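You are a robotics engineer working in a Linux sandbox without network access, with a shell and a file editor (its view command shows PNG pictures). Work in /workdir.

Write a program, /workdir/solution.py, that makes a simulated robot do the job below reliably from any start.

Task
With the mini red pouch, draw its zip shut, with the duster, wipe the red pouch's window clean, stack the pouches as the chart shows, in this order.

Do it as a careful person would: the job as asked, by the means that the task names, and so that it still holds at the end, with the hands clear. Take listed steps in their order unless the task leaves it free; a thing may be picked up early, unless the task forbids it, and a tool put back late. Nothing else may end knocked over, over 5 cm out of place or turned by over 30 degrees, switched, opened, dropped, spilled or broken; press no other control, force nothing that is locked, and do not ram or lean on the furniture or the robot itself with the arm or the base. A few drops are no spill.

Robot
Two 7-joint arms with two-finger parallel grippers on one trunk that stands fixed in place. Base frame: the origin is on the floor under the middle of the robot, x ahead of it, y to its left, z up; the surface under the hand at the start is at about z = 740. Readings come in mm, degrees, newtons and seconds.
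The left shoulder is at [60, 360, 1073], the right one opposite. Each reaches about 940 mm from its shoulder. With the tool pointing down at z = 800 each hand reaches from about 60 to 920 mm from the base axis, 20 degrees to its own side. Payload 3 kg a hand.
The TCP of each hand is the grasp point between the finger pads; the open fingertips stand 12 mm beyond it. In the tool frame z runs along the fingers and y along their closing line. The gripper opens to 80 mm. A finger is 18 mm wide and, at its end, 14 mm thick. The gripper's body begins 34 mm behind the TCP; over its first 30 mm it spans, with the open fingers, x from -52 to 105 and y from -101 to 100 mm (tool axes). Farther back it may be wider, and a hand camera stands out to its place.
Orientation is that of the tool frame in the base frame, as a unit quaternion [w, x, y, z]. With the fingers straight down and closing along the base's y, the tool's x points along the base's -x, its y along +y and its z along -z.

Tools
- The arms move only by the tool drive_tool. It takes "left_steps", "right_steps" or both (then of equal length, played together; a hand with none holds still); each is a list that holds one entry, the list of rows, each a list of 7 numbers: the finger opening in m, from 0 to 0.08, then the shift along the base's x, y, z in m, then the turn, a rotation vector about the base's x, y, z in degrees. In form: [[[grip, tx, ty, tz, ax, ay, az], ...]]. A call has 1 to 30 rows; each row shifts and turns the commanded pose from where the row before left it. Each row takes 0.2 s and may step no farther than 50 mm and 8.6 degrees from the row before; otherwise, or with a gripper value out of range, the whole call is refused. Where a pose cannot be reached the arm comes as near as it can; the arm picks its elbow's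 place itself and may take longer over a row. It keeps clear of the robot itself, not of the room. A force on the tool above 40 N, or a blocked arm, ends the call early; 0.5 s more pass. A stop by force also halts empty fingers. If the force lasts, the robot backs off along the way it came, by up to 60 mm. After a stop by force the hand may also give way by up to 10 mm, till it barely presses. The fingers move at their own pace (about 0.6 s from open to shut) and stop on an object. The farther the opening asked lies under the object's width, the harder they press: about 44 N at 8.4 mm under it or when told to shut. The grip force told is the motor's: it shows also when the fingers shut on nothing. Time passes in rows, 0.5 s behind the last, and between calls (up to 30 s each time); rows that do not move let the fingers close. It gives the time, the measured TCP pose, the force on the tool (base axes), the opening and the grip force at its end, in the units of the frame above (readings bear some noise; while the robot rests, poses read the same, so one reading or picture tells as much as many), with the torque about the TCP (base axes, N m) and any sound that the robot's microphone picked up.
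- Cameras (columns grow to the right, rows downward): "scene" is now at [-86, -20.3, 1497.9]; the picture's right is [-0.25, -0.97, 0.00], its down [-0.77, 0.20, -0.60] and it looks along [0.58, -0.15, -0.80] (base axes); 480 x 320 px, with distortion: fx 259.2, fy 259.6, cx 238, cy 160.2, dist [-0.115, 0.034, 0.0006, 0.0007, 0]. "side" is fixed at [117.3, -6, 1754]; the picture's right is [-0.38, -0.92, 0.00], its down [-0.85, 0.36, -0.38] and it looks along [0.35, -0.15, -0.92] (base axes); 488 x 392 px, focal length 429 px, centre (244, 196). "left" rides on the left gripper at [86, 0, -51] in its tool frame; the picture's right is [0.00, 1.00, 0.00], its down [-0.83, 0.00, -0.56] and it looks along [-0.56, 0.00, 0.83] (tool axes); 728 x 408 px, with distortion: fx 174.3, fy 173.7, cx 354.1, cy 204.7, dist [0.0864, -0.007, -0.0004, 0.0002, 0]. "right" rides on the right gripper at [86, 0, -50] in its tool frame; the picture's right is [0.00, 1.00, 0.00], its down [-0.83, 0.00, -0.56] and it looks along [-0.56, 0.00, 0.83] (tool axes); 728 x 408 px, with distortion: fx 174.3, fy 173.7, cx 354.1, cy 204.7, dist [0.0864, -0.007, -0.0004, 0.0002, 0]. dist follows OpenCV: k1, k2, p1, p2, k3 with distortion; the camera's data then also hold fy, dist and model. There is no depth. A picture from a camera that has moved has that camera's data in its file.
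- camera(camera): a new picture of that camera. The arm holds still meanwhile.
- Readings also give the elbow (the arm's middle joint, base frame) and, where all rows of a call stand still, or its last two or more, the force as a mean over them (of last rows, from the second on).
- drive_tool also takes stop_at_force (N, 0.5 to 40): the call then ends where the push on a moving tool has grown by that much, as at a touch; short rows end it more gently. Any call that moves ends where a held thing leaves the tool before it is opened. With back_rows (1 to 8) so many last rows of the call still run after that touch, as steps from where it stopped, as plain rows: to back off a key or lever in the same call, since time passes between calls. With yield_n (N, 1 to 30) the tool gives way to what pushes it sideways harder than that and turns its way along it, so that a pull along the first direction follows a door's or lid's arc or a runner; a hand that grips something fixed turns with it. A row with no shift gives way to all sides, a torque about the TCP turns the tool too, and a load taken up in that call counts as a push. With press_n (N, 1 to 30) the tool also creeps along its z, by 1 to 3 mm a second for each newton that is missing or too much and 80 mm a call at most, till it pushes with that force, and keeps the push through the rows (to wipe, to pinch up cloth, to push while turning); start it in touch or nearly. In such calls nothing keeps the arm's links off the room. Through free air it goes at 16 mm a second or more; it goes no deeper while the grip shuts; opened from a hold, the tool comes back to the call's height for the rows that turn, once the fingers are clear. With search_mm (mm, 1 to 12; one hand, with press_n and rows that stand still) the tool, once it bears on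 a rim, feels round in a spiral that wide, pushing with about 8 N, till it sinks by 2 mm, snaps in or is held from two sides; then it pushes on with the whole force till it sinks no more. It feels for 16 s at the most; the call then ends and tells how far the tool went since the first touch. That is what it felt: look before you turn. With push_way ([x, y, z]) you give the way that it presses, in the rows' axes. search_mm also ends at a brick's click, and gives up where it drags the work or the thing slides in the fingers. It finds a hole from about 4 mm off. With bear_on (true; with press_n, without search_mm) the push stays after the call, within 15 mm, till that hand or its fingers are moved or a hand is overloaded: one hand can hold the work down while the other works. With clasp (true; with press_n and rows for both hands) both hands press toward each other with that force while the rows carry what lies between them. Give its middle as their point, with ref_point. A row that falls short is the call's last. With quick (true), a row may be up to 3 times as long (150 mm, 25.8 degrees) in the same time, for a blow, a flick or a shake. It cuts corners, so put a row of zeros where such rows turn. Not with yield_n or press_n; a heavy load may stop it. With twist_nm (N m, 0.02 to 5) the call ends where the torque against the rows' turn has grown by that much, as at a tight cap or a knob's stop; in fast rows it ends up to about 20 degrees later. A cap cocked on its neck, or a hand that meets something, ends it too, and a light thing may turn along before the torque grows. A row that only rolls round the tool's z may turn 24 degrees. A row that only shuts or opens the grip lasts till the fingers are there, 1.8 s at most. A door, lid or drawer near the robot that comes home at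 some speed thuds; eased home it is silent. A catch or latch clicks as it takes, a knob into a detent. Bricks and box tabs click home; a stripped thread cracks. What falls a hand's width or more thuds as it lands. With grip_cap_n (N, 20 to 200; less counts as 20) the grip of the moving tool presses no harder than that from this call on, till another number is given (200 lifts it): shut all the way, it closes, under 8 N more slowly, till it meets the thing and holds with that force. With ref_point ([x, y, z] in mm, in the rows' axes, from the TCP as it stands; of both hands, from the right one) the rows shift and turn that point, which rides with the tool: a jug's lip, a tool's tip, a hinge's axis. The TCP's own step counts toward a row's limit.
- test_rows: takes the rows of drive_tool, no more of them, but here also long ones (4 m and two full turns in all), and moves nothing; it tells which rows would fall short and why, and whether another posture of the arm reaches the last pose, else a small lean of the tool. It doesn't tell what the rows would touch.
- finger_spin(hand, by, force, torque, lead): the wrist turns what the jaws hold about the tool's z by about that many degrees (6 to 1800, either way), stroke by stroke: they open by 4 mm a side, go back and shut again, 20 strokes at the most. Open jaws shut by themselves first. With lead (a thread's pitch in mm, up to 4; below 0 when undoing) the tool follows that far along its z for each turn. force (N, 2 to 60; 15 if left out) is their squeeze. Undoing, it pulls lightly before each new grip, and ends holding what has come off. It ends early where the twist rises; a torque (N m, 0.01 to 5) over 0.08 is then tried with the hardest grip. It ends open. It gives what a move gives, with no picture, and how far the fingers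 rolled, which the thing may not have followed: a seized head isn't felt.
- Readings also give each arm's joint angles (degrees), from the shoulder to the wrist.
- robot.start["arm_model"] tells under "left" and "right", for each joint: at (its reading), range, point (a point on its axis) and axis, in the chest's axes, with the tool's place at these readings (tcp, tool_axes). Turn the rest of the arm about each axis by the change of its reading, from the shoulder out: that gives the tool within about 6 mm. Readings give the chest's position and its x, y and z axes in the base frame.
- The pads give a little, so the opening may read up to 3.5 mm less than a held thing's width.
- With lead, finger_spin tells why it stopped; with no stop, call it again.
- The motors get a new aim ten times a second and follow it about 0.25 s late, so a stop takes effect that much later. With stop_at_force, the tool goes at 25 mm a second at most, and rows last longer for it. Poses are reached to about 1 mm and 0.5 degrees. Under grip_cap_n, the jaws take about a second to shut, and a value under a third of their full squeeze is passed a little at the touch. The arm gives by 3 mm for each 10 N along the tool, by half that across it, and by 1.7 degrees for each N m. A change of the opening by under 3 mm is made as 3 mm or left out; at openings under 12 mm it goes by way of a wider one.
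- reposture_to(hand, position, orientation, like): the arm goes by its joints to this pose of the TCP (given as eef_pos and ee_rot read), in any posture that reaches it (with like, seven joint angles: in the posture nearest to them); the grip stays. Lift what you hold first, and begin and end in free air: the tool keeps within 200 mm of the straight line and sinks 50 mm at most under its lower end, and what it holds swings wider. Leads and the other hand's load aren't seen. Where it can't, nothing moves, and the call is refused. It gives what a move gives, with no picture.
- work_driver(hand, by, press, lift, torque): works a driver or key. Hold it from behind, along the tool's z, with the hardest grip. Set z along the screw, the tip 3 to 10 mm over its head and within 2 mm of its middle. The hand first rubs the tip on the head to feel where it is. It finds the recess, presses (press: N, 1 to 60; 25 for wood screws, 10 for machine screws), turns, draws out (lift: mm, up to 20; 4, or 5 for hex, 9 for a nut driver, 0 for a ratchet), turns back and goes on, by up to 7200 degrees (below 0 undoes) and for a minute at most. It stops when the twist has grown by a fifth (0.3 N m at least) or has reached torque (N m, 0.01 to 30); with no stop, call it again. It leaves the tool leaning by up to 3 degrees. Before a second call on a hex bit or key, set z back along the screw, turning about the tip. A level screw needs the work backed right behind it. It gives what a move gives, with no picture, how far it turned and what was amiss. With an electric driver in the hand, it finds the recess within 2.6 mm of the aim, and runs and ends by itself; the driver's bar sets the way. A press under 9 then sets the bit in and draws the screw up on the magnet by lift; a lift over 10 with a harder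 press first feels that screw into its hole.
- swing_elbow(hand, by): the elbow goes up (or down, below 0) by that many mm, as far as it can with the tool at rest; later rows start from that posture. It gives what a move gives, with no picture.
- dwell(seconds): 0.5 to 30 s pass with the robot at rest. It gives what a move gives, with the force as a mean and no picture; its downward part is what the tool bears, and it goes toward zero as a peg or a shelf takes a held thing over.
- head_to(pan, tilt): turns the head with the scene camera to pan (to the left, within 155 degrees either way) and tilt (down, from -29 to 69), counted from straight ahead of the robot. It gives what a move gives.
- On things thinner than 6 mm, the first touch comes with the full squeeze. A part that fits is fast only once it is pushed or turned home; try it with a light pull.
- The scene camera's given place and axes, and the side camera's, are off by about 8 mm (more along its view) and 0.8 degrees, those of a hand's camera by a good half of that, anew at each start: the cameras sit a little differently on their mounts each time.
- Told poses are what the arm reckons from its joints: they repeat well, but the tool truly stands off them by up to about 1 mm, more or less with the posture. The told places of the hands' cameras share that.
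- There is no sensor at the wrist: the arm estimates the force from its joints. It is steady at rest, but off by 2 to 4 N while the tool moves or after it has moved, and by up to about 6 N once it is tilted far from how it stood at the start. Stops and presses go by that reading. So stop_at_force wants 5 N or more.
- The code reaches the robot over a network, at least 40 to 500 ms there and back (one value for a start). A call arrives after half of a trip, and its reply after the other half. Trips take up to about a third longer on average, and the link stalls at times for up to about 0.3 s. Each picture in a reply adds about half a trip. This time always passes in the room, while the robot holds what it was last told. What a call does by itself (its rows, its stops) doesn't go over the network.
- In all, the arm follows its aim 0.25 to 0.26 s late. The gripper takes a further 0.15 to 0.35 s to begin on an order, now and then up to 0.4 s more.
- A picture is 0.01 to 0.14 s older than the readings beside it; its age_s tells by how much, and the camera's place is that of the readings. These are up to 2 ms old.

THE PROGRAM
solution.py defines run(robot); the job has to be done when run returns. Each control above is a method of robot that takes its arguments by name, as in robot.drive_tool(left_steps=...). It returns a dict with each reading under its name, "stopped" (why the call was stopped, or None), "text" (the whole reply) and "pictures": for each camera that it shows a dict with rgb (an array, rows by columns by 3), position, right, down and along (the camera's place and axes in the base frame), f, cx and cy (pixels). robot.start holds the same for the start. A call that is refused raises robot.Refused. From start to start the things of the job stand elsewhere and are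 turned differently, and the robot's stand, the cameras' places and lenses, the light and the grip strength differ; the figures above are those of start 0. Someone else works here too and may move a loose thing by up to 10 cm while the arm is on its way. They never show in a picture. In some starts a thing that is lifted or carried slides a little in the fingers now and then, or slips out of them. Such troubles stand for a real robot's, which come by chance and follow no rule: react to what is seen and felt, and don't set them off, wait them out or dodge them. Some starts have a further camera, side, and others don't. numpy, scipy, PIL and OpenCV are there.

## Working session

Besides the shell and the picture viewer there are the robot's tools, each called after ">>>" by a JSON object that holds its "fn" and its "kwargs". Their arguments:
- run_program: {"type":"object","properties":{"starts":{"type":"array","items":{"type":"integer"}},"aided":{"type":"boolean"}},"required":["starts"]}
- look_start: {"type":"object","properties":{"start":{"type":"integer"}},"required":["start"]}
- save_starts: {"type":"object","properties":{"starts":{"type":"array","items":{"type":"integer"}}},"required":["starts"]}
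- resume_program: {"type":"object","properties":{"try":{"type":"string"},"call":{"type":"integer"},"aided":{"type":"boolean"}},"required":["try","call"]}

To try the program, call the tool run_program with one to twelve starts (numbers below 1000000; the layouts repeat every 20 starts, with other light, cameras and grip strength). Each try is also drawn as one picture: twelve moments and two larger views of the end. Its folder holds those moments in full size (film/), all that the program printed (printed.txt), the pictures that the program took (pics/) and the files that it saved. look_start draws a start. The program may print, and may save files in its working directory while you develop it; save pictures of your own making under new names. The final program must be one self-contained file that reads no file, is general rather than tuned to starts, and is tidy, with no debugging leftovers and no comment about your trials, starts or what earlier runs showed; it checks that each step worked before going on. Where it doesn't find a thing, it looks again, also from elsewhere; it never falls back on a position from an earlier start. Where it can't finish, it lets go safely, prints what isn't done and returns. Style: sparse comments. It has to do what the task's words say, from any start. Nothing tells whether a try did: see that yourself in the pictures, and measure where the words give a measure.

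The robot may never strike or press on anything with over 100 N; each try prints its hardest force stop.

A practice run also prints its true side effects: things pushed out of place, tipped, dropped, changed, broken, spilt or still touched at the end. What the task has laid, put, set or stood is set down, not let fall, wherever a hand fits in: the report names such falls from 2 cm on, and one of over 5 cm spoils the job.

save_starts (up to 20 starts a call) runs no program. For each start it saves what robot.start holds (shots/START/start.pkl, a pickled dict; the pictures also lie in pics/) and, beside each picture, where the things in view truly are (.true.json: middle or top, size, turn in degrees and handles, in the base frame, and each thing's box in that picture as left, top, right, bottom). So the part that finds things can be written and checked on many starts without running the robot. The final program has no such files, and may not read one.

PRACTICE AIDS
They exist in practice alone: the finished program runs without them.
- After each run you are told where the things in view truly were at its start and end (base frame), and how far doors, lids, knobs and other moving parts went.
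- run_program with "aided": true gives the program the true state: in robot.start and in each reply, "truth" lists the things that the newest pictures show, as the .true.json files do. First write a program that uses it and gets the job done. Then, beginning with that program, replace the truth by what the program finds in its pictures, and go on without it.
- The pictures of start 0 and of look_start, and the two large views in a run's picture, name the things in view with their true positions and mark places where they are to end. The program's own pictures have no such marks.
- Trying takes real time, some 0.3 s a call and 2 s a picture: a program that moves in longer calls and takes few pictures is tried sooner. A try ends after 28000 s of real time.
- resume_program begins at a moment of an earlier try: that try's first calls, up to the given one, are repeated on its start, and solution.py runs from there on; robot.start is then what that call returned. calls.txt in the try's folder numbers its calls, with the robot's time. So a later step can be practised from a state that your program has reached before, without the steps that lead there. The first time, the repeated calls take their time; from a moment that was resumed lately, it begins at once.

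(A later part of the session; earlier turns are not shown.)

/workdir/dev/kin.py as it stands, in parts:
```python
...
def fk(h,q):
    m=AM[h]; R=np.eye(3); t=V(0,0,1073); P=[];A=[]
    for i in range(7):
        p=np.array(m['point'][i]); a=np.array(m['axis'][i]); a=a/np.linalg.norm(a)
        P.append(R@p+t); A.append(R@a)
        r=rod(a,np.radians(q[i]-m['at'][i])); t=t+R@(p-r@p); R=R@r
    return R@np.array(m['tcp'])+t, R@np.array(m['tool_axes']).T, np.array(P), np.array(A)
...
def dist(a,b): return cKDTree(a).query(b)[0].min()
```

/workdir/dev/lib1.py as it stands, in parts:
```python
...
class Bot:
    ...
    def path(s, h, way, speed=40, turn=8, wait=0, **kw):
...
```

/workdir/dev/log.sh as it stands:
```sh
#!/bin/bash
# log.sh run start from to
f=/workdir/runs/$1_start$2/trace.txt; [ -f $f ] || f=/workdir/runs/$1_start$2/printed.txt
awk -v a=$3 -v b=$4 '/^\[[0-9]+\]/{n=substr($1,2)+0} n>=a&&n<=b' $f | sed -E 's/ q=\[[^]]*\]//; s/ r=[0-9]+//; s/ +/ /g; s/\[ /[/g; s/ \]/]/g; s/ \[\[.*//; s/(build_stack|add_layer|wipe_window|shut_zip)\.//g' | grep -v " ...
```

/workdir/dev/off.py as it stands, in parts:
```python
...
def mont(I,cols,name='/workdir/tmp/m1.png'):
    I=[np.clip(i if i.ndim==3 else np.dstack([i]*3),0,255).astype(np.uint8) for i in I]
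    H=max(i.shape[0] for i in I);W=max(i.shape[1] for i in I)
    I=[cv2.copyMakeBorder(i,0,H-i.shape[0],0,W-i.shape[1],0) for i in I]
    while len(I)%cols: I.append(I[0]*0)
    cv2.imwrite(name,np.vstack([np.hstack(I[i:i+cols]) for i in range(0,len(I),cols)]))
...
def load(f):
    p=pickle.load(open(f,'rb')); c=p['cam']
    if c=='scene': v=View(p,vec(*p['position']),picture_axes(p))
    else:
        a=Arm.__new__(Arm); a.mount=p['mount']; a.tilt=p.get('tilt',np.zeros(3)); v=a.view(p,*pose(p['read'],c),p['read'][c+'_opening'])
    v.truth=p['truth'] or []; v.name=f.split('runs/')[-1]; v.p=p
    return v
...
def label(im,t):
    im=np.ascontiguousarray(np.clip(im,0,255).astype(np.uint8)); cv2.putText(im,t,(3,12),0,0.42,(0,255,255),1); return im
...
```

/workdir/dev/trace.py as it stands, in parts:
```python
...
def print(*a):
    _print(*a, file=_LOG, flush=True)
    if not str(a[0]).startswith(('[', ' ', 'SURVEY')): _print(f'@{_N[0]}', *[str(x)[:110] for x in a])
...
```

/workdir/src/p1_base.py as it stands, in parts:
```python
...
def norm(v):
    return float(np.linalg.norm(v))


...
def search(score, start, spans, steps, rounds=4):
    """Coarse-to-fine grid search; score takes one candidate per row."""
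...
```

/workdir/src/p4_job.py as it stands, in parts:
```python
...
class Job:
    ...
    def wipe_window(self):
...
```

```bash
cd /workdir/dev && cat > ../tmp/k.py <<'E'
import sys,re,glob; sys.path.insert(0,'/workdir/dev')
from kin import *
np.set_printoptions(suppress=True,precision=0,linewidth=200)
def pts(h,q):
    p,R,P,A=fk(h,q); 
    z=R[:,2]; w7=p-z*((p-P[5])@z)
    return p,P,w7
def seg(a,b): return np.linspace(a,b,30)
def show(n,ql,qr):
    pl,Pl,wl=pts('left',ql); pr,Pr,wr=pts('right',qr)
    print(n,'tcp',pl,pr,'w6',Pl[5],Pr[5],'w7',wl,wr,'d66 %.0f d77 %.0f fore %.0f'%(np.linalg.norm(Pl[5]-Pr[5]),np.linalg.norm(wl-wr),dist(seg(Pl[3],Pl[5]),seg(Pr[3],Pr[5]))))
show('6',[19.6, 32.4, 21.4, 132.1, 42.6, 5.9, -93.0],[23.0, 25.1, 11.6, 134.4, 73.1, 19.7, -128.8])
show('1b',[22,31,24,135,44,6,-100],[13,22,22,142,75,19,-124])
show('1c',[22,30,22,134,45,9,-104],[58,22,-22,141,87,33,-126])
for f in sorted(glob.glob('/workdir/runs/017_*/trace.txt')):
    ql=None
    for l in open(f):
        m=re.search(r'q=\[(.*?)\]',l)
        if not m or not l.startswith('['): continue
        q=list(map(float,m[1].split()))
        if '.hold l' in l: ql=q;k=0
        elif ql and (' wipe_window.wipe_half r' in l or 'draw_zip r' in l):
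            k+=1
            if k==(1 if 'wipe' in l else 2): show(f[18:25]+l[:5]+('w' if 'wipe' in l else 'z'),ql,q); ql=None
E
python ../tmp/k.py
```

```text
6 tcp [473.  19. 767.] [475. -71. 788.] w6 [382.  82. 963.] [ 408. -122.  997.] w7 [469.  90. 962.] [ 478. -168.  971.] d66 208 d77 258 fore 208
1b tcp [426.  -5. 769.] [424. -89. 786.] w6 [346.  64. 967.] [ 373. -140.  999.] w7 [433.  66. 963.] [ 439. -188.  967.] d66 208 d77 254 fore 208
1c tcp [440.   3. 774.] [423. -83. 788.] w6 [362.  70. 974.] [ 374. -132. 1003.] w7 [449.  75. 968.] [ 437. -183.  969.] d66 204 d77 258 fore 204
start0/[36] z tcp [ 363. -107.  767.] [ 442. -190.  775.] w6 [285.  12. 941.] [ 425. -285.  978.] w7 [338. -54. 965.] [ 478. -215.  977.] d66 330 d77 213 fore 330
start0/[76] w tcp [373. -75. 770.] [ 373. -180.  788.] w6 [287.  21. 954.] [ 355. -241. 1004.] w7 [370.  -5. 965.] [ 427. -272.  965.] d66 275 d77 273 fore 275
start0/[96] w tcp [386. -40. 770.] [ 369. -134.  787.] w6 [303.  35. 965.] [ 344. -196. 1002.] w7 [391.  30. 965.] [ 413. -234.  962.] d66 237 d77 265 fore 237
start1/[52] z tcp [419. -56. 770.] [ 491. -137.  778.] w6 [318.  40. 947.] [ 455. -213.  987.] w7 [392.  -2. 969.] [ 527. -162.  980.] d66 290 d77 209 fore 290
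start1/[84] w tcp [409. -20. 772.] [ 427. -110.  787.] w6 [305.  52. 958.] [ 380. -160. 1001.] w7 [392.  49. 967.] [ 450. -203.  970.] d66 229 d77 259 fore 229
start1/[99] w tcp [407.  -9. 766.] [ 435. -102.  790.] w6 [298.  56. 951.] [ 388. -162. 1001.] w7 [386.  58. 960.] [ 464. -196.  972.] d66 241 d77 266 fore 241
start1/[119]w tcp [426.  -5. 769.] [421. -89. 791.] w6 [346.  64. 967.] [ 369. -143. 1004.] w7 [433.  66. 963.] [ 437. -189.  972.] d66 211 d77 255 fore 211
start1/[145]w tcp [440.   3. 774.] [416. -90. 784.] w6 [362.  70. 974.] [ 370. -136.  999.] w7 [449.  75. 968.] [ 432. -188.  965.] d66 208 d77 263 fore 208
start11[36] z tcp [ 521. -151.  767.] [ 595. -247.  779.] w6 [433. -42. 944.] [ 546. -302.  991.] w7 [496. -99. 966.] [ 629. -274.  981.] d66 288 d77 221 fore 288
start11[66] w tcp [ 533. -125.  773.] [ 525. -222.  792.] w6 [449. -18. 952.] [ 453. -271. 1000.] w7 [528. -53. 967.] [ 523. -319.  975.] d66 257 d77 266 fore 257
start11[81] w tcp [ 530. -120.  775.] [ 528. -215.  788.] w6 [442. -14. 952.] [ 463. -269.  997.] w7 [521. -48. 969.] [ 535. -312.  971.] d66 260 d77 265 fore 260
start11[101]w tcp [544. -79. 769.] [ 526. -177.  786.] w6 [464.  16. 957.] [ 448. -221.  993.] w7 [548.  -9. 964.] [ 516. -272.  970.] d66 239 d77 265 fore 239
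start12[52] z tcp [ 467. -106.  765.] [ 536. -184.  772.] w6 [382.   7. 941.] [ 495. -243.  985.] w7 [441. -54. 964.] [ 576. -209.  973.] d66 278 d77 205 fore 278
start12[82] w tcp [473. -83. 772.] [ 474. -174.  790.] w6 [392.  16. 958.] [ 413. -210. 1003.] w7 [475. -10. 966.] [ 468. -271.  973.] d66 232 d77 261 fore 232
start12[97] w tcp [480. -70. 768.] [ 477. -166.  790.] w6 [393.  25. 952.] [ 417. -208. 1002.] w7 [476.   0. 963.] [ 479. -264.  972.] d66 240 d77 264 fore 240
start12[112]w tcp [477. -56. 767.] [ 489. -154.  791.] w6 [380.  34. 949.] [ 429. -212. 1000.] w7 [465.  15. 961.] [ 504. -251.  974.] d66 256 d77 268 fore 256
start12[143]w tcp [471. -54. 771.] [ 491. -138.  787.] w6 [367.  35. 950.] [ 436. -202.  996.] w7 [452.  16. 965.] [ 514. -233.  970.] d66 251 d77 256 fore 251
start12[158]w tcp [463. -43. 770.] [ 499. -127.  789.] w6 [355.  45. 947.] [ 451. -198.  997.] w7 [439.  25. 965.] [ 533. -218.  972.] d66 265 d77 260 fore 265
start12[173]w tcp [458. -31. 764.] [ 501. -111.  790.] w6 [345.  53. 938.] [ 463. -186.  999.] w7 [427.  31. 958.] [ 546. -196.  973.] d66 273 d77 257 fore 273
start2/[52] z tcp [ 516. -106.  762.] [ 582. -190.  773.] w6 [429.   2. 940.] [ 541. -251.  985.] w7 [494. -53. 961.] [ 621. -216.  974.] d66 280 d77 207 fore 280
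start2/[84] w tcp [502. -72. 763.] [ 533. -171.  786.] w6 [407.  23. 943.] [ 475. -238.  992.] w7 [489.  -4. 958.] [ 555. -265.  969.] d66 274 d77 269 fore 274
start2/[99] w tcp [508. -66. 769.] [ 537. -148.  785.] w6 [403.  25. 946.] [ 485. -220.  992.] w7 [487.   3. 963.] [ 567. -241.  968.] d66 262 d77 257 fore 262
start2/[119]w tcp [535. -30. 770.] [ 525. -125.  791.] w6 [453.  55. 961.] [ 441. -178.  993.] w7 [539.  40. 964.] [ 515. -222.  974.] d66 236 d77 264 fore 236
start3/[36] z tcp [ 417. -159.  771.] [ 483. -242.  773.] w6 [335. -45. 946.] [ 447. -310.  985.] w7 [ 393. -106.  969.] [ 524. -269.  974.] d66 291 d77 209 fore 291
start3/[83] w tcp [ 422. -134.  770.] [ 421. -227.  791.] w6 [345. -21. 948.] [ 383. -272. 1008.] w7 [421. -62. 964.] [ 444. -324.  972.] d66 261 d77 263 fore 261
start3/[103]w tcp [ 431. -115.  763.] [ 424. -217.  789.] w6 [358. -11. 948.] [ 387. -264. 1006.] w7 [438. -47. 958.] [ 448. -316.  970.] d66 262 d77 269 fore 262
start6/[43] z tcp [470. -11. 772.] [540. -95. 775.] w6 [359.  51. 957.] [ 506. -174.  983.] w7 [445.  44. 970.] [ 576. -121.  977.] d66 270 d77 210 fore 270
start6/[73] w tcp [469.  10. 772.] [474. -77. 788.] w6 [378.  75. 967.] [ 408. -127.  997.] w7 [466.  83. 966.] [ 477. -175.  971.] d66 207 d77 258 fore 207
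start6/[99] w tcp [474.  24. 771.] [479. -67. 790.] w6 [379.  84. 965.] [ 412. -125.  997.] w7 [466.  95. 965.] [ 488. -163.  974.] d66 214 d77 259 fore 214
start7/[52] z tcp [ 471. -110.  778.] [ 532. -186.  776.] w6 [385.   5. 950.] [ 484. -235.  991.] w7 [446. -53. 975.] [ 569. -216.  978.] d66 263 d77 204 fore 263
start7/[84] w tcp [469. -77. 768.] [ 461. -169.  786.] w6 [387.  19. 954.] [ 404. -206. 1000.] w7 [471.  -6. 962.] [ 461. -266.  969.] d66 231 d77 261 fore 231
start7/[99] w tcp [474. -63. 770.] [ 476. -160.  791.] w6 [386.  31. 954.] [ 415. -202. 1003.] w7 [470.   8. 964.] [ 477. -257.  973.] d66 240 d77 265 fore 240
start7/[119]w tcp [491. -29. 777.] [ 472. -117.  792.] w6 [407.  56. 967.] [ 402. -155. 1002.] w7 [494.  44. 971.] [ 462. -214.  975.] d66 214 d77 260 fore 214
start8/[36] z tcp [368. -58. 769.] [ 443. -141.  775.] w6 [280.  53. 944.] [ 414. -226.  981.] w7 [343.  -4. 967.] [ 479. -167.  977.] d66 311 d77 212 fore 311
start8/[66] w tcp [367. -24. 765.] [ 375. -127.  786.] w6 [280.  38. 963.] [ 352. -187. 1002.] w7 [367.  47. 960.] [ 425. -220.  965.] d66 240 d77 273 fore 240
start8/[86] w tcp [394. -16. 769.] [ 378. -110.  790.] w6 [312.  47. 969.] [ 348. -169. 1005.] w7 [399.  54. 964.] [ 418. -208.  968.] d66 222 d77 263 fore 222
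start9/[36] z tcp [564.  -3. 763.] [635. -84. 774.] w6 [464.  85. 944.] [ 597. -154.  984.] w7 [542.  48. 962.] [ 674. -110.  976.] d66 277 d77 207 fore 277
start9/[66] w tcp [577.  19. 774.] [575. -73. 791.] w6 [483.  98. 962.] [ 493. -155.  984.] w7 [570.  91. 968.] [ 579. -170.  974.] d66 254 d77 261 fore 254
start9/[81] w tcp [574.  37. 765.] [574. -57. 787.] w6 [477. 109. 954.] [ 502. -142.  982.] w7 [565. 107. 959.] [ 588. -153.  970.] d66 254 d77 261 fore 254
start9/[101]w tcp [588.  61. 767.] [582. -25. 794.] w6 [509. 134. 965.] [ 481. -106.  979.] w7 [597. 132. 962.] [ 568. -122.  977.] d66 242 d77 255 fore 242
```

```bash
cd /workdir && for s in 12 0 9; do echo == $s; dev/log.sh 017 $s 60 122 150 | awk '/^\[/{h=$1" "$3" "$4" "$5" "$6" "$7} /T mini red/{print h" -> "$5,$6,$7,$8} /find red/{print}' | cut -c1-80 | grep -v zip | head -24; done
```

```text
== 12
 >> find red [470. -140.2 784.8] yaw -1.8 q=0.94 (guess [472.2 -141. 784.8] 1)
 >> find red [469.9 -139.5 784.8] yaw -1.8 q=0.88 (guess [470. -140.2 784.8] -2)
[80] wipe_half.hold l [472.4 -79.3 774.9] -> [472, -137, 763] 786.0
[82] wipe_half r [468. -174.8 788.7] -> [473, -137, 761] 784.0
[83] wipe_half r [468.4 -197.9 788.6] -> [475, -137, 761] 784.0
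[85] wipe_half r [467.7 -209.1 904.7] -> [475, -137, 763] 787.0
[87] wipe_half.rise l [471.3 -78.3 818.6] -> [476, -133, 768] 786.0
 >> find red [476.4 -130.2 784.8] yaw 2.0 q=0.90 (guess [469.9 -139.5 784.8] -2)
 >> find red [476.2 -129.5 784.8] yaw 1.5 q=0.88 (guess [476.4 -130.2 784.8] 2)
[95] wipe_half.hold l [475.9 -69.6 774.5] -> [482, -125, 764] 786.0
[97] wipe_half r [476.9 -164.9 788.1] -> [482, -125, 761] 783.0
[102] wipe_half.rise l [474.5 -68.5 818.3] -> [481, -122, 768] 786.0
 >> find red [481.2 -118.8 784.8] yaw 8.8 q=0.92 (guess [476.2 -129.5 784.8] 2)
 >> find red [481.2 -118.8 784.8] yaw 9.0 q=0.88 (guess [481.2 -118.8 784.8] 9)
[110] wipe_half.hold l [472.6 -59.6 774.5] -> [485, -113, 764] 786.0
[111] wipe_half.hold l [473.8 -60.3 768.8] -> [485, -113, 762] 785.0
[113] wipe_half r [491.5 -176.1 789.] -> [485, -115, 761] 784.0
[117] wipe_half.rise l [471.7 -58.4 818.1] -> [484, -111, 768] 786.0
 >> find red [484.6 -108. 784.8] yaw 13.5 q=0.86 (guess [481.2 -118.8 784.8] 9)
== 0
 >> find red [371.2 -139.1 784.8] yaw 1.5 q=0.75 (guess [370.9 -141.8 784.8] 2)
[74] wipe_half.hold l [370.7 -79.6 775.2] -> [371, -138, 764] 787.0
[76] wipe_half r [371.9 -174.1 788.3] -> [371, -139, 761] 783.0
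[77] wipe_half r [373.2 -197.5 788.2] -> [375, -139, 761] 784.0
[79] wipe_half r [372.7 -209. 904.8] -> [375, -138, 763] 787.0
[81] wipe_half.rise l [369.6 -78.9 820.2] -> [377, -133, 768] 786.0
 >> find red [377. -129.9 784.8] yaw 3.2 q=0.82 (guess [371.2 -139.1 784.8] 2)
[88] turn_pouch l [377.3 -105.3 784.6] -> [375, -102, 765] 783.0
[89] turn_pouch l [377.5 -104.2 835.5] -> [378, -101, 767] 786.0
 >> find red [378.5 -100.6 784.8] yaw -6.5 q=0.85 (guess [377. -104.9 784.8] 0)
[94] wipe_half.hold l [386.1 -41.2 774.4] -> [379, -95, 763] 785.0
[96] wipe_half r [373.8 -135.7 788.8] -> [380, -95, 761] 783.0
[97] wipe_half r [372.7 -158.6 788.5] -> [383, -95, 761] 784.0
[100] wipe_half.stand_by.swing r [393.5 -323.5 903.8] -> [383, -93, 762] 787.0
[101] wipe_half.rise l [385.6 -40.3 818.2] -> [380, -92, 767] 786.0
 >> find red [380.4 -91.4 784.8] yaw -9.2 q=0.83 (guess [378.5 -100.6 784.8] -6)
== 9
 >> find red [573.2 -38.4 785.3] yaw 2.2 q=0.92 (guess [572.5 -37.2 785.3] 2)
[64] wipe_half.hold l [571.8 21.5 774.3] -> [577, -32, 764] 786.0
[66] wipe_half r [574.4 -73.3 789.8] -> [578, -33, 761] 784.0
[68] wipe_half r [545.2 -95.3 789.4] -> [576, -34, 761] 787.0
[71] wipe_half.rise l [570.5 21.6 817.7] -> [577, -30, 768] 786.0
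 >> find red [577.9 -28.8 785.3] yaw 6.5 q=0.88 (guess [573.2 -38.4 785.3] 2)
 >> find red [577.4 -28.8 785.3] yaw 6.5 q=0.89 (guess [577.9 -28.8 785.3] 6)
[79] wipe_half.hold l [571.8 30.1 774.3] -> [581, -24, 763] 785.0
[81] wipe_half r [580.7 -63.1 789.2] -> [582, -24, 761] 783.0
[83] wipe_half r [553.6 -87.6 790.4] -> [579, -25, 761] 786.0
[86] wipe_half.rise l [570.9 31.3 817.] -> [579, -22, 768] 786.0
 >> find red [580.4 -20.6 785.3] yaw 11.2 q=0.92 (guess [577.4 -28.8 785.3] 6)
[93] turn_pouch l [581.4 3.7 785.8] -> [581, 5, 765] 783.0
[94] turn_pouch l [580.6 4.6 835.6] -> [582, 5, 767] 786.0
 >> find red [582.2 4. 785.3] yaw -6.8 q=0.92 (guess [580.4 4.4 785.3] 0)
[99] wipe_half.hold l [590.2 62.8 775.3] -> [584, 10, 763] 785.0
[101] wipe_half r [578.9 -30.9 789.1] -> [584, 11, 761] 784.0
[103] wipe_half r [546.2 -49.4 788.7] -> [582, 11, 761] 789.0
[106] wipe_half.rise l [588.9 63.9 817.2] -> [580, 14, 767] 786.0
 >> find red [580.8 12.1 785.3] yaw -9.5 q=0.87 (guess [582.2 4. 785.3] -7)
```

View /workdir/runs/018_start6/film.png

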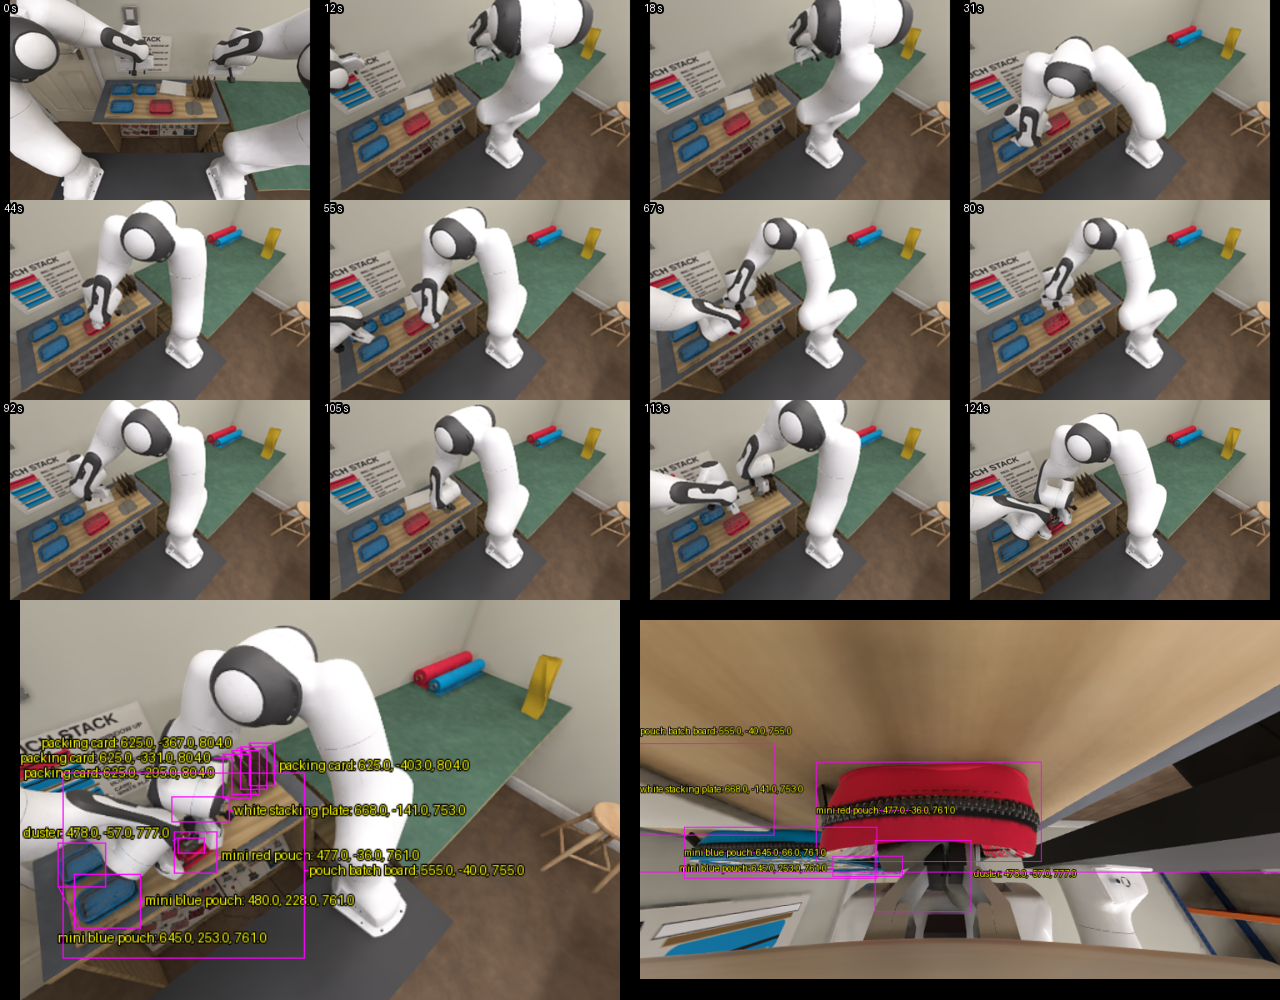

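```bash
cd /workdir && for s in 0 2 3 6 7 8 9 11 12; do echo "== $s: $(grep -vE 'shut_zip|wipe_window' runs/017_start$s/printed.txt | sed -E 's/LAYER //; s/ +/ /g; s/ ?-?0\. ?\]/]/; s/add_layer: //' | cut -c1-50 | tr '\n' '|')"; done; dev/log.sh 017 0 222 262 130 | grep -vE "swing|T packing|T mini blue|T white"
```

```text
== 0: @135 card [-3.1 -2.2] 0.5|@148 blue [ 1.5 -1.9] 0.2|@162 card [-5. -1.1] 0.5|@175 blue [-1.1 -1.5] -0.5|@189 card [2. 0.7] 1.2|@202 blue [-1.5 -1.1] -0.5|@216 card [5. 2.2] 1.0|@220 the pouch is not between the fingers|@237 red [-4.6 -1.1] 0.8|
== 2: @158 card [-13.4 0.] 0.5|@167 again card [-0.8 -0.4] 0.0|@181 blue [ 0.8 -1.5] -0.2|@195 card [-5. -1.9] 0.5|@221 blue [-1.1 0.] -0.5|@235 card [ 4.3 -2.6] -0.2|@247 blue [-1.9 -1.1] -0.5|@261 card [ 0.8 19.6] 1.8|@265 the pouch is not between the fingers|@282 red [-5. -1.4] -0.5|
== 3: @142 card [-1.3 -1.6] 0.2|@156 blue [ 2.7 -1.6] -0.8|@170 card [-11.8 4.6] -0.2|@184 blue [-0.5 -4.3] -3.0|@198 card [-28.8 4.1] -3.8|@210 blue [-2.7 -2.5] -2.0|@226 card [51.5 14.7] -4.8|@230 the pouch is not between the fingers|@239 the pouch is not between the fingers|@248 the pouch is not between the fingers|@252 END the pouch is not between the fingers|
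== 6: @132 card [-0.7 -0.2] -0.2|@146 blue [ 1.6 -1.6] -0.8|@160 card [-10.1 0.9] -0.5|@188 blue [-0.2 -2.4] -2.8|@202 card [5.5 3.3] -2.2|@214 blue [-3.3 0.3] -0.5|@228 card [-8. 0.5] -1.8|@240 red [-7.2 0.6] -0.8|
== 7: @158 card [-4.4 -0.4] 1.2|@171 blue [ 1.7 -1.1] -0.8|@185 card [-12.4 2.4] -2.0|@199 blue [-2.1 -4.] -4.2|@213 card [ 5.5 -2.3] -0.2|@225 blue [-2. -0.9] 0.0|@239 card [ 3.5 -23.2] -2.5|@243 the pouch is not between the fingers|@260 red [-4.9 -1.6] -0.8|
== 8: @130 card [-62.5 -0.4] 0.2|@139 again card [-2.1 1.6] -0.5|@153 blue [ 2.5 -3.] -0.2|@167 card [-6. -0.1] -2.2|@181 blue [ 1.7 -1.6] -2.5|@195 card [-9.4 5.1] -2.5|@207 blue [-1.8 -1.4] -1.8|@227 card [ -7.5 -18.4] 0.2|@231 the pouch is not between the fingers|@240 the pouch is not between the fingers|@249 the pouch is not between the fingers|@253 END the pouch is not between the fingers|
== 9: @140 card [-2.8 1.1] -0.5|@141 reposture_to was refused: it found no way the|@145 reposture_to was refused: it found no way the|@149 reposture_to was refused: it found no way the|@152 END reposture_to was refused: it found no way|
== 11: @140 card [-29.5 0.8] 0.0|@149 again card [ 1.9 -0.4] -0.8|@164 blue [ 0.8 -0.7] -0.8|@178 card [-7.8 0.7] -3.2|@179 reposture_to was refused: it found no way the|@183 reposture_to was refused: it found no way the|@187 reposture_to was refused: it found no way the|@190 END reposture_to was refused: it found no way|
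== 12: @203 stopped (right hand): the held thing left the|@237 the card thing was not found|@269 the card thing was not found|@272 END the card thing was not found|
[222] t=437.4 let_go.rise r [336.7 -87.2 824.1] a=[81 0 0] e=1.5 F=[-0.4 0.7 -1.] o=27.9 g=0.0
[223] t=438.5 let_go r [337. -126.7 914.] a=[81 0 0] e=0.6 F=[0.4 0.2 -1.] o=27.9 g=0.1
[226] t=445.8 next_pouch.locate r [379.7 -61.1 906.7] a=[90 0 0] e=1.0 F=[0. 0.2 1.6] o=80.0 g=0.1
 >> find red [400.4 -96.2 784.8] yaw -8.8 q=0.95 (guess [381.1 -93.6 784.8] -9)
[228] t=448.7 take_pouch r [357.1 -89.3 780.4] a=[81 0 0] e=1.3 F=[1.7 -0.5 2.3] o=32.2 g=0.8
 T mini red pouch [394, -93, 765] 784.0
[229] t=451.7 take_pouch r [355.8 -89.1 780.] a=[81 0 0] e=1.0 F=[0.5 -0.1 2.1] o=3.1 g=23.7
[230] t=454.7 take_pouch r [376. -92.7 929.1] a=[81 0 0] e=0.4 F=[0.7 -0.5 -1.9] o=3.1 g=21.7
 T mini red pouch [398, -95, 883] 932.0
[231] t=458.1 lay_pouch r [489.9 -268.1 977.8] a=[91 0 0] e=0.7 F=[1. 1.1 -1.] o=3.1 g=22.6
 T mini red pouch [512, -266, 932] 981.0
[233] t=462.0 lay_pouch r [477.2 -267.7 875.4] a=[91 0 0] e=0.6 F=[-0.6 -1. 0.8] o=3.1 g=21.4
 T mini red pouch [514, -266, 854] 879.0
[234] t=463.6 lay_pouch r [477.2 -267.7 875.6] a=[91 0 0] e=0.5 F=[-0.2 -1. 0.9] o=27.9 g=0.1
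 T mini red pouch [518, -265, 852] 871.0
[235] t=465.6 lay_pouch r [477.1 -268.6 928.1] a=[91 0 0] e=0.9 F=[0.4 0.6 0.1] o=79.7 g=0.2
 T mini red pouch [518, -265, 855] 875.0
 >> find red [519.4 -268.5 874.3] yaw 1.5 q=0.68 (guess [524. -267.4 874.3] 1)
LAYER red [-4.6 -1.1 0.] 0.8
[238] t=469.9 let_go.rise r [575.1 -266.1 1041.3] a=[0 0 0] e=0.5 F=[-0.3 -0.5 0.9] o=79.7 g=0.0
[239] t=471.1 let_go r [574.7 -306.3 1131.8] a=[0 0 0] e=0.7 F=[0.2 1.5 -1.4] o=79.7 g=0.0
```

```bash
cd /workdir && dev/log.sh 017 0 217 221 130 | grep -vE "swing|T packing|T mini blue|T white";  dev/log.sh 017 8 228 249 130 | grep -vE "swing|T packing|T mini blue|T white|let_go|locate"; dev/log.sh 017 6 229 233 130 | grep -vE "swing|T packing|T mini blue|T white|let_go|locate"; echo; dev/log.sh 017 2 248 261 130 | grep -vE "T mini|T white"; echo;  dev/log.sh 017 8 208 227 130 | grep -vE "T mini|T white|let_go"; cat > tmp/z2.py <<'E'
exec(open('/workdir/dev/off.py').read())
I=[]
for s in (0,2,7,8):
    f=sorted(glob.glob(f'runs/017_start{s}/*take_card*.pkl'))[3]
    v=load(f); I.append(label(cv2.resize(v.rgb[0:260,150:560,::-1],None,fx=1.6,fy=1.6,interpolation=cv2.INTER_CUBIC),v.name[:25]))
mont(I,2)
E
python tmp/z2.py
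```

```text
 >> find red [381.1 -93.6 784.8] yaw -8.8 q=0.89 (guess [380.4 -91.4 784.8] -9)
[219] t=428.4 take_pouch r [336.9 -86.3 780.5] a=[81 0 0] e=1.3 F=[-2.2 -1.1 3.1] o=30.1 g=0.7
[220] t=434.6 take_pouch r [337. -86.6 780.4] a=[81 0 0] e=1.1 F=[-1.4 -0.5 3.5] o=0.0 g=3.4
 T mini red pouch [392, -94, 766] 785.0
add_layer: the pouch is not between the fingers
[221] t=436.1 let_go r [336.7 -86.7 779.8] a=[81 0 0] e=0.7 F=[-0.8 0.4 2.2] o=27.9 g=0.0
 T mini red pouch [399, -95, 766] 785.0
 >> find red [382. -70.4 784.8] yaw -8.2 q=0.89 (guess [381.6 -70. 784.8] -8)
[230] t=415.4 take_pouch r [338.2 -62.7 781.3] a=[82 0 0] e=2.4 F=[-1.7 -0.2 4.6] o=30.4 g=1.2
[231] t=418.0 take_pouch r [338. -62.7 780.8] a=[82 0 0] e=2.0 F=[-1.3 0.7 3.2] o=0.0 g=19.9
 T mini red pouch [392, -69, 766] 785.0
add_layer: the pouch is not between the fingers
 T mini red pouch [397, -69, 766] 785.0
 >> find red [396.2 -70.8 784.8] yaw -7.0 q=0.93 (guess [382. -70.4 784.8] -8)
[239] t=433.1 take_pouch r [351.9 -65. 780.2] a=[83 0 0] e=1.0 F=[-0.3 0.9 5.5] o=29.4 g=1.4
[240] t=439.2 take_pouch r [352.1 -65.1 779.9] a=[83 0 0] e=0.7 F=[-0.5 1.1 4.2] o=0.0 g=2.9
 T mini red pouch [409, -70, 766] 785.0
add_layer: the pouch is not between the fingers
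 T mini red pouch [414, -71, 766] 785.0
 >> find red [414.4 -72.6 784.8] yaw -6.0 q=0.91 (guess [396.2 -70.8 784.8] -7)
[248] t=453.2 take_pouch r [370.8 -68.1 780.6] a=[84 0 0] e=1.5 F=[-1.4 0.8 4.1] o=29.4 g=1.6
[249] t=459.4 take_pouch r [370.9 -67.9 780.6] a=[84 0 0] e=1.5 F=[-1.6 0.4 3.9] o=0.0 g=1.2
 T mini red pouch [428, -72, 766] 785.0
add_layer: the pouch is not between the fingers
 >> find red [479.1 -28.5 785.1] yaw 8.0 q=0.94 (guess [476.8 -33.5 785.1] 6)
[231] t=442.7 take_pouch r [435.4 -35.2 780.3] a=[98 0 0] e=0.9 F=[0.6 0.6 3.3] o=30.3 g=0.5
 T mini red pouch [479, -30, 765] 784.0
[232] t=446.0 take_pouch r [435.3 -34.7 780.8] a=[98 0 0] e=1.2 F=[0.5 0.3 3.2] o=3.1 g=21.0
 T mini red pouch [475, -30, 766] 788.0
[233] t=449.1 take_pouch r [455.4 -31.9 929.3] a=[98 0 0] e=0.7 F=[-0.1 0.2 -2.] o=3.1 g=20.9
 T mini red pouch [480, -30, 882] 931.0

[248] t=475.2 take_card.locate.swing r [680.9 -394.4 1005.3] a=[0 0 0] e=0.6 F=[-0.5 -1.1 -0.7] o=79.6 g=0.0
 >> find rack [657.4 -395.2 859.1] yaw 0.0 q=0.65 (guess [692.9 -463.9 859.1] -90)
[250] t=478.0 take_card r [657.1 -395.1 889.2] a=[0 0 0] e=0.6 F=[-1. -1. -1.3] o=25.5 g=0.1
[251] t=480.8 take_card r [657.1 -395. 835.3] a=[0 0 0] e=0.9 F=[0.4 0. -0.8] o=15.6 g=0.2
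[252] t=483.0 take_card r [657.1 -395. 835.6] a=[0 0 0] e=0.6 F=[0.4 0.1 -0.6] o=1.4 g=33.2
[253] t=485.2 take_card r [657.3 -395.1 980.6] a=[0 0 0] e=0.6 F=[-1.2 -2.9 -2.3] o=1.4 g=32.7
 T packing card [675, -395, 949] 0.0 90 
[254] t=487.6 lay_card.swing r [701.3 -246.9 981.9] a=[90 0 22] e=0.8 F=[0.6 -1.9 -1.1] o=1.4 g=32.7
 T packing card [713, -229, 953] 90.0 68 
 >> find blue [691.6 -248.8 836.6] yaw -1.0 q=0.86 (guess [690.5 -248.8 836.6] -1)
[256] t=489.5 lay_card r [700.7 -247.2 919.4] a=[90 0 22] e=0.6 F=[-0.2 -2.2 -0.4] o=1.4 g=32.3
 T packing card [713, -229, 890] 90.0 68 
[257] t=491.1 lay_card r [700.7 -247.2 919.3] a=[90 0 22] e=0.6 F=[-0.1 -2.2 -0.4] o=79.9 g=0.0
 T packing card [696, -229, 874] 90.0 47 
[258] t=495.5 lay_card r [658. -247.5 848.2] a=[90 0 13] e=0.6 F=[-0.7 -1.6 -0.3] o=79.9 g=0.1
 T packing card [695, -228, 835] 92.0 1 
[259] t=496.6 locate.rise r [657.7 -246.8 906.4] a=[90 0 13] e=0.4 F=[-0.6 -1.8 -0.8] o=79.9 g=0.0
[260] t=499.5 locate.swing r [739.1 -247.4 1005.3] a=[0 0 0] e=0.6 F=[2.1 -1.5 1.7] o=79.9 g=0.1
 >> find card [691.7 -227.8 838.6] yaw 1.4 q=0.69 (guess [690.8 -247.4 838.6] -0)
LAYER card [0.8 19.6 0.] 1.8

[208] t=382.5 take_card.locate.swing r [490.2 -345.2 996.7] a=[0 0 0] e=0.8 F=[0. 2. 0.6] o=80.0 g=0.0
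 >> find rack [540.5 -345.1 858.8] yaw 0.2 q=0.59 (guess [498. -410.6 858.8] -90)
[210] t=385.3 take_card r [540.5 -344.8 888.2] a=[0 0 0] e=0.7 F=[0. 1.1 0.4] o=16.0 g=0.0
[211] t=388.0 take_card r [540.3 -345.7 835.5] a=[0 0 0] e=0.7 F=[-0.5 1. 1.] o=16.0 g=0.0
[212] t=390.2 take_card r [540.4 -345.2 835.5] a=[0 0 0] e=0.5 F=[-0.1 1.6 -0.1] o=1.6 g=25.1
[213] t=392.4 take_card r [540.5 -345.2 980.4] a=[0 0 0] e=0.5 F=[0. 1.3 -1.3] o=1.6 g=25.1
 T packing card [525, -345, 949] 0.0 90 
[214] t=394.2 lay_card.swing r [562.2 -203.3 980.6] a=[43 0 22] e=0.7 F=[1. -0.4 -0.6] o=1.6 g=24.9
 T packing card [559, -222, 951] 43.0 68 
 >> find blue [552.6 -195.5 836.3] yaw -48.2 q=0.74 (guess [553.4 -193.5 836.3] -49)
[216] t=396.1 lay_card r [561.6 -203.4 919.1] a=[43 0 22] e=0.6 F=[-0.9 1.3 -0.4] o=1.6 g=24.3
 T packing card [559, -223, 890] 43.0 68 
[217] t=397.9 lay_card r [561.7 -203.4 919.2] a=[43 0 22] e=0.6 F=[-0.9 1.5 -0.2] o=80.0 g=0.0
 T packing card [547, -211, 875] 43.0 47 
 T packing card [555, -194, 783] 43.0 2 
[218] t=402.3 lay_card r [532.6 -171.8 847.5] a=[43 0 13] e=0.5 F=[0.5 1.4 -0.4] o=80.0 g=0.2
 T packing card [539, -201, 835] 44.0 1 
[219] t=403.2 locate.rise r [532.8 -172.2 905.7] a=[43 0 13] e=0.7 F=[-0.7 1. -0.6] o=80.0 g=0.0
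[220] t=404.6 locate.swing r [593.4 -201. 996.] a=[0 0 0] e=0.5 F=[-1.3 -0.4 -0.4] o=80.0 g=0.1
 >> find card [537.7 -202.7 838.3] yaw -47.0 q=0.55 (guess [555.4 -196.2 838.3] -47)
[222] t=406.1 locate.swing r [593.7 -200.8 1105.7] a=[0 0 0] e=0.5 F=[-0.3 0.3 0.] o=80.0 g=0.0
 >> find card [538.4 -203.2 838.3] yaw -47.0 q=0.53 (guess [555.4 -196.2 838.3] -47)
[224] t=407.7 locate.swing r [593.5 -70.5 1085.4] a=[0 0 0] e=0.6 F=[-0.7 -0.2 0.4] o=80.0 g=0.0
 >> find card [539.9 -199.3 838.3] yaw -45.2 q=0.67 (guess [555.4 -118.2 838.3] -47)
[226] t=410.2 locate.swing r [578.5 -202.7 995.7] a=[0 0 0] e=1.0 F=[-0.3 1.2 0.2] o=80.0 g=0.1
 >> find card [536.8 -203.2 838.3] yaw -47.0 q=0.57 (guess [539.9 -199.3 838.3] -45)
LAYER card [-7.5 -18.4 0.] 0.2
```

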